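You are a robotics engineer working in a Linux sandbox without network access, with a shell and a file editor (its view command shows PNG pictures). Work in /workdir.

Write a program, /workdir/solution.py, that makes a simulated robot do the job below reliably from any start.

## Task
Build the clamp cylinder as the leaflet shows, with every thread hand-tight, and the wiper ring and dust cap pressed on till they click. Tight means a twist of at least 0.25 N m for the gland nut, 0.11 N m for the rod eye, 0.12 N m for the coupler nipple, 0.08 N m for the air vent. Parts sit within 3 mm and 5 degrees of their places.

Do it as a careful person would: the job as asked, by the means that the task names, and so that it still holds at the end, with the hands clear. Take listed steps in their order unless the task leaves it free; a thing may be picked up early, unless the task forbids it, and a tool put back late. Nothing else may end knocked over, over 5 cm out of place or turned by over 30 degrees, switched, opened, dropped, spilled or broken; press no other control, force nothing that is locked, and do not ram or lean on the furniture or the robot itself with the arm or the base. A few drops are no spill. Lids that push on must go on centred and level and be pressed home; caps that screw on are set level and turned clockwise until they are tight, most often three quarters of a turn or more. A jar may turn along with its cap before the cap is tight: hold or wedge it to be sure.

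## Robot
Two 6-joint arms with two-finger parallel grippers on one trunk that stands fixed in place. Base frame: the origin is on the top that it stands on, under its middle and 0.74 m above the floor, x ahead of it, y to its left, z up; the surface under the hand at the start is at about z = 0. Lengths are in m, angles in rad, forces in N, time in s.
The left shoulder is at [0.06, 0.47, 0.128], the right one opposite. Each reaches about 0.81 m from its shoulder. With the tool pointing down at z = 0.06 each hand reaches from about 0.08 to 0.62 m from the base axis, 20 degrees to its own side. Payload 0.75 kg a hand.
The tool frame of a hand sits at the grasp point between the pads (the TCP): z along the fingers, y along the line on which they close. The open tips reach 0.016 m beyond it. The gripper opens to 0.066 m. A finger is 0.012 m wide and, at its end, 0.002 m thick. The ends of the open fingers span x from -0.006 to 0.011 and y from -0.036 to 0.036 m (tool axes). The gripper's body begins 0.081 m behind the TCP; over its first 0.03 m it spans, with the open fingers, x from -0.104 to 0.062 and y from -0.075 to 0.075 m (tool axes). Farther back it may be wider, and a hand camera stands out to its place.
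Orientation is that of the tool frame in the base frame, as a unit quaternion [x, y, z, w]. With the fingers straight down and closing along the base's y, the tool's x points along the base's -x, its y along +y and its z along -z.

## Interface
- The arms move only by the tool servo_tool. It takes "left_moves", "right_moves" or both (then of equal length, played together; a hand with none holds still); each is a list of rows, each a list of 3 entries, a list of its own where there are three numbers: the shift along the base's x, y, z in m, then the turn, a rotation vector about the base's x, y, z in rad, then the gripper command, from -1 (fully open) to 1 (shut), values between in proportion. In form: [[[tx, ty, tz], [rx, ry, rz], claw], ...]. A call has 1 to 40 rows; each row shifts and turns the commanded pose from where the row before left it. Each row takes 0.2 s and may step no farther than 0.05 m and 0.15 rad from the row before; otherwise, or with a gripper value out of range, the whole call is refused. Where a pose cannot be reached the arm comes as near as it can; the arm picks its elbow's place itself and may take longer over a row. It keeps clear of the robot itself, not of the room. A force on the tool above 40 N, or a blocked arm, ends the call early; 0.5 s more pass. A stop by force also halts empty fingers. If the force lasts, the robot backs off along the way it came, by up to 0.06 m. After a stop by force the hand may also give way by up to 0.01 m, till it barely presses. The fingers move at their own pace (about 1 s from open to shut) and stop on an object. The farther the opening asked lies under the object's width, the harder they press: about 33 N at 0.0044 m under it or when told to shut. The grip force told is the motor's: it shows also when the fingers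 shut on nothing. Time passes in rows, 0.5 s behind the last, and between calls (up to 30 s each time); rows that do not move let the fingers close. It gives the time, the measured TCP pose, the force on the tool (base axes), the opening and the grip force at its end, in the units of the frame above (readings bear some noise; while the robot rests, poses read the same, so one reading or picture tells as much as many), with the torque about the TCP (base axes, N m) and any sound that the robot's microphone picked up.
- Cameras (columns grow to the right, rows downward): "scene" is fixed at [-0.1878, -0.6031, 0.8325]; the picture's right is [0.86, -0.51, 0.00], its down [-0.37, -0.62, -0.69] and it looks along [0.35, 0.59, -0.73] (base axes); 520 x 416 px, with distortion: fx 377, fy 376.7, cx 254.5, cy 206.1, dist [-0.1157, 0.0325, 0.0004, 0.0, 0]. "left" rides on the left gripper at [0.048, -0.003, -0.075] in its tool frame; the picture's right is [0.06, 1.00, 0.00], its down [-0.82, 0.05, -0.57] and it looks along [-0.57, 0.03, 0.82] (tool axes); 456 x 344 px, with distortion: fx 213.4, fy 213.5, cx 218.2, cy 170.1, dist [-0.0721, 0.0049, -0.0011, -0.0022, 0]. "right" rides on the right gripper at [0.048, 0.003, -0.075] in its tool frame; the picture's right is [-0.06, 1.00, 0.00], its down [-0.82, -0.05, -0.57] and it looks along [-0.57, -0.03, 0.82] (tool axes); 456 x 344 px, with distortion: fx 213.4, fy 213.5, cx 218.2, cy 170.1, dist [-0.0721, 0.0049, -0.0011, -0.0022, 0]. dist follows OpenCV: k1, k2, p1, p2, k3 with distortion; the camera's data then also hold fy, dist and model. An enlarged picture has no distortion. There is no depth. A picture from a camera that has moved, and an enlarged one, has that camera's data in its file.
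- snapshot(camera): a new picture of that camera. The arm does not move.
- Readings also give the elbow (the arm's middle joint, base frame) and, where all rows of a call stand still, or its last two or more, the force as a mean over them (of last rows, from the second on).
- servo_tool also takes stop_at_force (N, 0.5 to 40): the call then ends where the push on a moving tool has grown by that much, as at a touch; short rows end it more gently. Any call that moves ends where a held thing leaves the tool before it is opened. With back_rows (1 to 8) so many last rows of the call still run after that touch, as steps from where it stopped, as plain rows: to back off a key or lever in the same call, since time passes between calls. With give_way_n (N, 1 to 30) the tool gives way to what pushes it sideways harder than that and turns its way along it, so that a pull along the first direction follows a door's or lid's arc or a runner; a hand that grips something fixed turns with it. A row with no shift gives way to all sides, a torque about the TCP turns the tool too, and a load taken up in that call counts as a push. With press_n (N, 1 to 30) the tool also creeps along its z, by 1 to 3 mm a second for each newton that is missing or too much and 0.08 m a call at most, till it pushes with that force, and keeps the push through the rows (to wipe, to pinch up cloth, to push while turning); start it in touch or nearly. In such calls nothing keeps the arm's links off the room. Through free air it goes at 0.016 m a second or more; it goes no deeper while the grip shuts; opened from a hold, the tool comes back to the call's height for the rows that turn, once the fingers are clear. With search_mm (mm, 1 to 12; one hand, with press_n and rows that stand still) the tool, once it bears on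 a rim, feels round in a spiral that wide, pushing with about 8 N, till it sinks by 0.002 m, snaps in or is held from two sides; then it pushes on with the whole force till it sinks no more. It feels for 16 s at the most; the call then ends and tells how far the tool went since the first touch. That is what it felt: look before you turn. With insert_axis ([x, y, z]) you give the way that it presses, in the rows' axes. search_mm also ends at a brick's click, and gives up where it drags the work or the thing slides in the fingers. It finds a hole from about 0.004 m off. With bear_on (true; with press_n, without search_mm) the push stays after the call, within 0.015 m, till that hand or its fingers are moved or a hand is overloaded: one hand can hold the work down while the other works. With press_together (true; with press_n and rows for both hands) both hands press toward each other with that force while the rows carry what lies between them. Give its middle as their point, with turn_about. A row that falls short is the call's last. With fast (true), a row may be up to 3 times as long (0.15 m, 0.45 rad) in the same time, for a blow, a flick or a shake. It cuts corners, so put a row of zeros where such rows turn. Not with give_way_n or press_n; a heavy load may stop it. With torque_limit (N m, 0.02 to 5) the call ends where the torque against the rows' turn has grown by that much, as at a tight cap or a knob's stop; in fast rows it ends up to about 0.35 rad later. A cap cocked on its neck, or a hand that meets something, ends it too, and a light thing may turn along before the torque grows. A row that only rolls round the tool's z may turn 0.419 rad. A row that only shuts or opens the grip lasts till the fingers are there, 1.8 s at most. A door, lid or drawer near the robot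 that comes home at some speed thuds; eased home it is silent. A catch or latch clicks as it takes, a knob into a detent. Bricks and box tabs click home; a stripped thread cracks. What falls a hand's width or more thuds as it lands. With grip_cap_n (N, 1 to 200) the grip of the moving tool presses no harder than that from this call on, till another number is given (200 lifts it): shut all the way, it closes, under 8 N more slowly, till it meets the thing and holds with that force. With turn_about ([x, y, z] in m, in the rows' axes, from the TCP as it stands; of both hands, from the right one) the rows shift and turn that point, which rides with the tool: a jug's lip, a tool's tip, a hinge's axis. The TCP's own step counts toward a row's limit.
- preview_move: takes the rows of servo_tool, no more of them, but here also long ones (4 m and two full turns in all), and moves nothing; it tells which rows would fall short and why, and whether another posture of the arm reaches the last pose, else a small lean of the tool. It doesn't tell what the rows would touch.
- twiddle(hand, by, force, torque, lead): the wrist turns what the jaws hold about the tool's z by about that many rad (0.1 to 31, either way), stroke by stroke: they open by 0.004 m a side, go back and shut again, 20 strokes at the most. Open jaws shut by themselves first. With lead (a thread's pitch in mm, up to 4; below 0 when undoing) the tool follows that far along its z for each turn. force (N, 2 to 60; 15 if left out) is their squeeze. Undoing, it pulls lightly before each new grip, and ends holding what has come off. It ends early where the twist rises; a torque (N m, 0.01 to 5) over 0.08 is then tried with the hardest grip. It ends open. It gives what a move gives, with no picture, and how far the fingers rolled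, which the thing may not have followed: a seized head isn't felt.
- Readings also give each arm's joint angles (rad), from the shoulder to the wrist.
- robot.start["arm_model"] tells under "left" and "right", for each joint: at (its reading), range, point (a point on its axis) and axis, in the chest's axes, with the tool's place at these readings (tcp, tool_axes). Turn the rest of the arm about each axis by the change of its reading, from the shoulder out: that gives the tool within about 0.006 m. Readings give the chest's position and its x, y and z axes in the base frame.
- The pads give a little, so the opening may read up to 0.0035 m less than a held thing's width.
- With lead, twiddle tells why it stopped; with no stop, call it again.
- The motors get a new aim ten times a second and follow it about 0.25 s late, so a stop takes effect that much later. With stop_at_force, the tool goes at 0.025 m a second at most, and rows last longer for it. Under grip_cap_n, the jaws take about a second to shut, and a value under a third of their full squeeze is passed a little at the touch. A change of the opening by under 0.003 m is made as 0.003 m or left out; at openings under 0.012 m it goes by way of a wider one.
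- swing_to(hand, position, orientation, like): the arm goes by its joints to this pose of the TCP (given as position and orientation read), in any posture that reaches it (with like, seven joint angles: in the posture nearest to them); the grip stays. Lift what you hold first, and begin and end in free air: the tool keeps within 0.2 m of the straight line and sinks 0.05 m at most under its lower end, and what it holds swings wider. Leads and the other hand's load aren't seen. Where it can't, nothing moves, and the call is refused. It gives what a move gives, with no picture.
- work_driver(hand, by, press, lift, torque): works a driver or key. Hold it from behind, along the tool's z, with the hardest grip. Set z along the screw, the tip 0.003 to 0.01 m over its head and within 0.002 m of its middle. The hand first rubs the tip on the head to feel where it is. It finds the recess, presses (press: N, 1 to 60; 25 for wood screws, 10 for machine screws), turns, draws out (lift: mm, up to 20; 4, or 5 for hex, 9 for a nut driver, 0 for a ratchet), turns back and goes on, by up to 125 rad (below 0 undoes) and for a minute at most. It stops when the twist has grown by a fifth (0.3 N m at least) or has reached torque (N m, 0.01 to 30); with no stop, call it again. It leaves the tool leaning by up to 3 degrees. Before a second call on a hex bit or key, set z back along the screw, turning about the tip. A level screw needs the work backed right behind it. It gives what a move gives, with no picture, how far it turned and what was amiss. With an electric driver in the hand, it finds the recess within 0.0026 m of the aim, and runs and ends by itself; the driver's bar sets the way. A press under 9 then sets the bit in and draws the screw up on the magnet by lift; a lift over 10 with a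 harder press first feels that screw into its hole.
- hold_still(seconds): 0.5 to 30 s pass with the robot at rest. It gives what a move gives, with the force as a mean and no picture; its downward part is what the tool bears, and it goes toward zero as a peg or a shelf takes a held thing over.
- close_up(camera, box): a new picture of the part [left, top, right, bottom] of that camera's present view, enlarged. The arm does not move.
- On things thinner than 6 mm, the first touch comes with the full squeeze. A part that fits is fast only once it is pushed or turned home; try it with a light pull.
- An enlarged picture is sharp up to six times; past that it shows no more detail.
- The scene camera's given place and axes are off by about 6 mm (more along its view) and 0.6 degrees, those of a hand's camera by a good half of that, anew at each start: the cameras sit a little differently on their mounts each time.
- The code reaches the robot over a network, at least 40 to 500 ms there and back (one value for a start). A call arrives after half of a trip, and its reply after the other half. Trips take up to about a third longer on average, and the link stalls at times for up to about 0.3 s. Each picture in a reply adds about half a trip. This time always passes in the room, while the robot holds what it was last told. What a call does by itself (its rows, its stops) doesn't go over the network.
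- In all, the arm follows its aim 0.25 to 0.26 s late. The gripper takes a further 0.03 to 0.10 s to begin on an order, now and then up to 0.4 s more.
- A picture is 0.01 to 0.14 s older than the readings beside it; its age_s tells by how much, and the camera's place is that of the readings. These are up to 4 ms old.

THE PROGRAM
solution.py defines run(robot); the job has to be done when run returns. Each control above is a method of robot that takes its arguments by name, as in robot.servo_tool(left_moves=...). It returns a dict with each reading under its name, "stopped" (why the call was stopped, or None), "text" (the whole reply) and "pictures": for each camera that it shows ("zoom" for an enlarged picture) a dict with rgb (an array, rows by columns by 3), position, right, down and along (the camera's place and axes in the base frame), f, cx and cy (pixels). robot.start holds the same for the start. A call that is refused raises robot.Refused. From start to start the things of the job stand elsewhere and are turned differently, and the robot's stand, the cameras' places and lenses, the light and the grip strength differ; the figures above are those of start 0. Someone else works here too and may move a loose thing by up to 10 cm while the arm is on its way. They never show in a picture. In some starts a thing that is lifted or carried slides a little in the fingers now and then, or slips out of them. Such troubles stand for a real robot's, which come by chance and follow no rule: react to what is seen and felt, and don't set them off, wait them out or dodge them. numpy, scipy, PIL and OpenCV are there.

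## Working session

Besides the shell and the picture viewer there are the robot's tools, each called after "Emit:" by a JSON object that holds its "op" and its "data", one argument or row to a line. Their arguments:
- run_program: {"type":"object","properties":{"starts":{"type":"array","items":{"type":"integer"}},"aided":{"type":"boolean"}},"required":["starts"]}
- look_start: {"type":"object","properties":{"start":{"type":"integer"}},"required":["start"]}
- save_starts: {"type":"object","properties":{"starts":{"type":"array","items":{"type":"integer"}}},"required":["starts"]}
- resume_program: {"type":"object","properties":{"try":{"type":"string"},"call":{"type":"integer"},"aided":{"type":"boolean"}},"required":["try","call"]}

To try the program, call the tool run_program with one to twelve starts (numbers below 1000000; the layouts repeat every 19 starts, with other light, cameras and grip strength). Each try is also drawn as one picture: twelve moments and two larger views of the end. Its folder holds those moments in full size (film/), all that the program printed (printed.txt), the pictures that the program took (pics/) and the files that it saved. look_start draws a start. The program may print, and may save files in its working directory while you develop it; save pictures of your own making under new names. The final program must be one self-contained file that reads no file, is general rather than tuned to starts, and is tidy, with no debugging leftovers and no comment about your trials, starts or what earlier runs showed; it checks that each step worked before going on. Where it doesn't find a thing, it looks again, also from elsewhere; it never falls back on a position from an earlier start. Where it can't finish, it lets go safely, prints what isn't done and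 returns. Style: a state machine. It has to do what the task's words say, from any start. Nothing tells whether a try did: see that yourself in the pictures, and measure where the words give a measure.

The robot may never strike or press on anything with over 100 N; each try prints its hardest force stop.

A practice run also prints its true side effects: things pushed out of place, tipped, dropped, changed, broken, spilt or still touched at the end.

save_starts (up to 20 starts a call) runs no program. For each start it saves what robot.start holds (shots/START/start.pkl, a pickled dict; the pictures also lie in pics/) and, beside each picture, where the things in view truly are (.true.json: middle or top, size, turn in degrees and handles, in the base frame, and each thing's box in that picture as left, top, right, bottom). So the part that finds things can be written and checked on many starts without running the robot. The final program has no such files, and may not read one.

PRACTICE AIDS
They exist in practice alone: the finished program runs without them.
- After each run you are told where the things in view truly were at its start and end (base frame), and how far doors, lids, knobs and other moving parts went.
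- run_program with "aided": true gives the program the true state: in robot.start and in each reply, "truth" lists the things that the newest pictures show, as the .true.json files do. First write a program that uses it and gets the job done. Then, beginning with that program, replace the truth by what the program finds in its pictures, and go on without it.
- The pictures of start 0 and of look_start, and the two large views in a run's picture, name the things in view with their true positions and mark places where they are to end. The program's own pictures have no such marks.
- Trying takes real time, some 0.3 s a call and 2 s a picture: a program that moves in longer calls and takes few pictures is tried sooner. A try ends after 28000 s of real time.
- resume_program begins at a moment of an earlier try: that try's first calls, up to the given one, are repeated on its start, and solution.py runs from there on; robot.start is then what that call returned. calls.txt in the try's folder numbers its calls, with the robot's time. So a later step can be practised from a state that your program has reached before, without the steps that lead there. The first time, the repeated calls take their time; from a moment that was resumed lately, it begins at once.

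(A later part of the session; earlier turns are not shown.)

```bash
cd /workdir; cd runs; python3 - <<'E'
import cv2,glob,numpy as np,json
def num(p): return int(p.split('/')[-1].split('_')[0])
d='097_start70012'
ps=sorted(glob.glob(d+'/pics/*.png'),key=num)
calls=[l.split() for l in open(d+'/calls.txt')]
pc=[c for c in calls if c[-1] in('snapshot','close_up')]
ps=[p for p in ps if num(p)>0];print(len(ps),len(pc))
for p,c in zip(ps,pc):
    im=cv2.imread(p).astype(float);r=((im[...,2]>2.3*im[...,1])&(im[...,2]>90)).mean()
    if r>.03 and 'zoom' in p: print(num(p),c,round(r,2))
E
```

```text
186 186
27 ['23', '26.6', 's', 'close_up'] 0.05
123 ['102', '169.7', 's', 'close_up'] 0.04
338 ['298', '594.9', 's', 'close_up'] 0.21
345 ['304', '602.3', 's', 'close_up'] 0.16
347 ['306', '606.2', 's', 'close_up'] 0.15
355 ['314', '614.7', 's', 'close_up'] 0.21
358 ['317', '625.4', 's', 'close_up'] 0.21
366 ['324', '634.3', 's', 'close_up'] 0.16
368 ['326', '638.7', 's', 'close_up'] 0.15
369 ['327', '639.1', 's', 'close_up'] 0.03
386 ['344', '660.9', 's', 'close_up'] 0.17
```

```bash
cd /workdir; sed -n 327,347p runs/097_start70012/calls.txt | tr '\n' ';'
```

```text
327 639.1 s close_up;328 641.2 s servo_tool;329 642.1 s servo_tool;330 643.1 s servo_tool;331 644.0 s servo_tool;332 644.9 s servo_tool;333 645.8 s servo_tool;334 646.7 s servo_tool;335 648.0 s servo_tool;336 649.3 s servo_tool;337 651.2 s servo_tool;338 653.1 s servo_tool;339 655.0 s servo_tool;340 656.4 s servo_tool;341 657.7 s servo_tool;342 659.8 s servo_tool;343 660.0 s close_up;344 660.9 s close_up;345 665.5 s servo_tool;346 665.7 s close_up;347 668.6 s servo_tool;
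```

```bash
cd /workdir; cat > solution.py <<'E'
import numpy as np
def run(robot):
    s=robot.start;side=min(('left','right'),key=lambda k:s[k+'_position'][2])
    def show(r): print(np.round(np.array(r[side+'_position'])*1e3,1),r[side+'_ft_force'][2],r[side+'_finger_gap'],r.get('heard'),r.get('stopped'))
    show(s)
    def go(dz,n=1): 
        r=robot.servo_tool(**{side+'_moves':[[[0,0,dz],[0,0,0],1]]*n+[[[0,0,0],[0,0,0],1]]*3});show(r);return r
    go(0,6)
    for _ in range(10):
        if go(.002,2)[side+'_ft_force'][2]<-15: break
E
```

```text
(no output)
```

Emit:
{"op": "resume_program", "data": {
  "try": "097_start70012",
  "call": 341
}}

```text
start 70012: the program ran to its end; ended at 666 s after 4 calls; force stops 0; side effects: hc dust is still touched; picture: runs/098_start70012/film.png
truly, at the start (base frame, m): cylinder body middle [0.204, 0.225, 0.056], turned 91.0 degrees; piston rod middle [0.068, 0.28, 0.08], turned -121.0 degrees; stop tube middle [0.058, 0.072, 0.015], turned 32.0 degrees; return spring middle [0.263, 0.403, 0.027], turned 37.0 degrees; guide bush middle [0.339, 0.229, 0.011], turned -172.0 degrees; rod seal middle [0.086, 0.179, 0.004], turned -53.0 degrees; coupler nipple middle [0.166, -0.37, 0.011], turned -94.0 degrees; air vent middle [0.277, -0.068, 0.009], turned -30.0 degrees; dust cap middle [0.382, -0.137, 0.011], turned -15.0 degrees; gland nut middle [0.174, 0.065, 0.02], turned 116.0 degrees; wiper ring middle [0.004, -0.19, 0.006], turned -59.0 degrees; rod eye middle [0.34, 0.038, 0.011], turned -67.0 degrees; leaflet middle [0.501, 0.219, 0.133], turned -94.0 degrees
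truly, at the end (base frame, m): cylinder body middle [0.199, 0.232, 0.057], turned 93.0 degrees; piston rod middle [0.068, 0.28, 0.08], turned -121.0 degrees; stop tube middle [0.058, 0.072, 0.015], turned 32.0 degrees; return spring middle [0.263, 0.403, 0.027], turned 37.0 degrees; guide bush middle [0.339, 0.229, 0.011], turned -172.0 degrees; rod seal middle [0.086, 0.179, 0.004], turned -53.0 degrees; air vent middle [0.202, 0.16, 0.095], turned -72.0 degrees; gland nut middle [0.174, 0.065, 0.02], turned 116.0 degrees; wiper ring middle [0.004, -0.19, 0.006], turned -59.0 degrees; rod eye middle [0.34, 0.038, 0.011], turned -67.0 degrees; leaflet middle [0.501, 0.219, 0.133], turned -94.0 degrees
[204.  296.3  87.6] -0.8 0.0307 snap None
[204.  296.2  87.5] 1.3 0.0218 None None
[201.9 296.8  87.6] -13.4 0.0218 None None
[199.6 298.2  87.8] -14.6 0.0218 None None
[198.6 299.1  89.5] -17.9 0.0218 None None
```

```bash
cd /workdir; cp dev/final_097.py solution.py; cmp solution.py runs/097_start987654/solution.py && echo "identical to the validated file"; cd /tmp && python3 -c "
import runpy; m=runpy.run_path('/workdir/solution.py'); print(callable(m['run']))"; cd /workdir; wc -l solution.py; grep -c "left the tool" runs/097_*/printed.txt; grep -c "not where it was" runs/097_*/printed.txt | grep -v ":0"
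```

```text
identical to the validated file
True
2208 solution.py
runs/097_start161803/printed.txt:1
runs/097_start424242/printed.txt:0
runs/097_start693147/printed.txt:0
runs/097_start70012/printed.txt:0
runs/097_start70013/printed.txt:0
runs/097_start70014/printed.txt:2
runs/097_start70015/printed.txt:0
runs/097_start70016/printed.txt:0
runs/097_start70017/printed.txt:0
runs/097_start70018/printed.txt:1
runs/097_start808080/printed.txt:0
runs/097_start987654/printed.txt:1
runs/097_start70013/printed.txt:1
runs/097_start70015/printed.txt:1
runs/097_start70018/printed.txt:1
```

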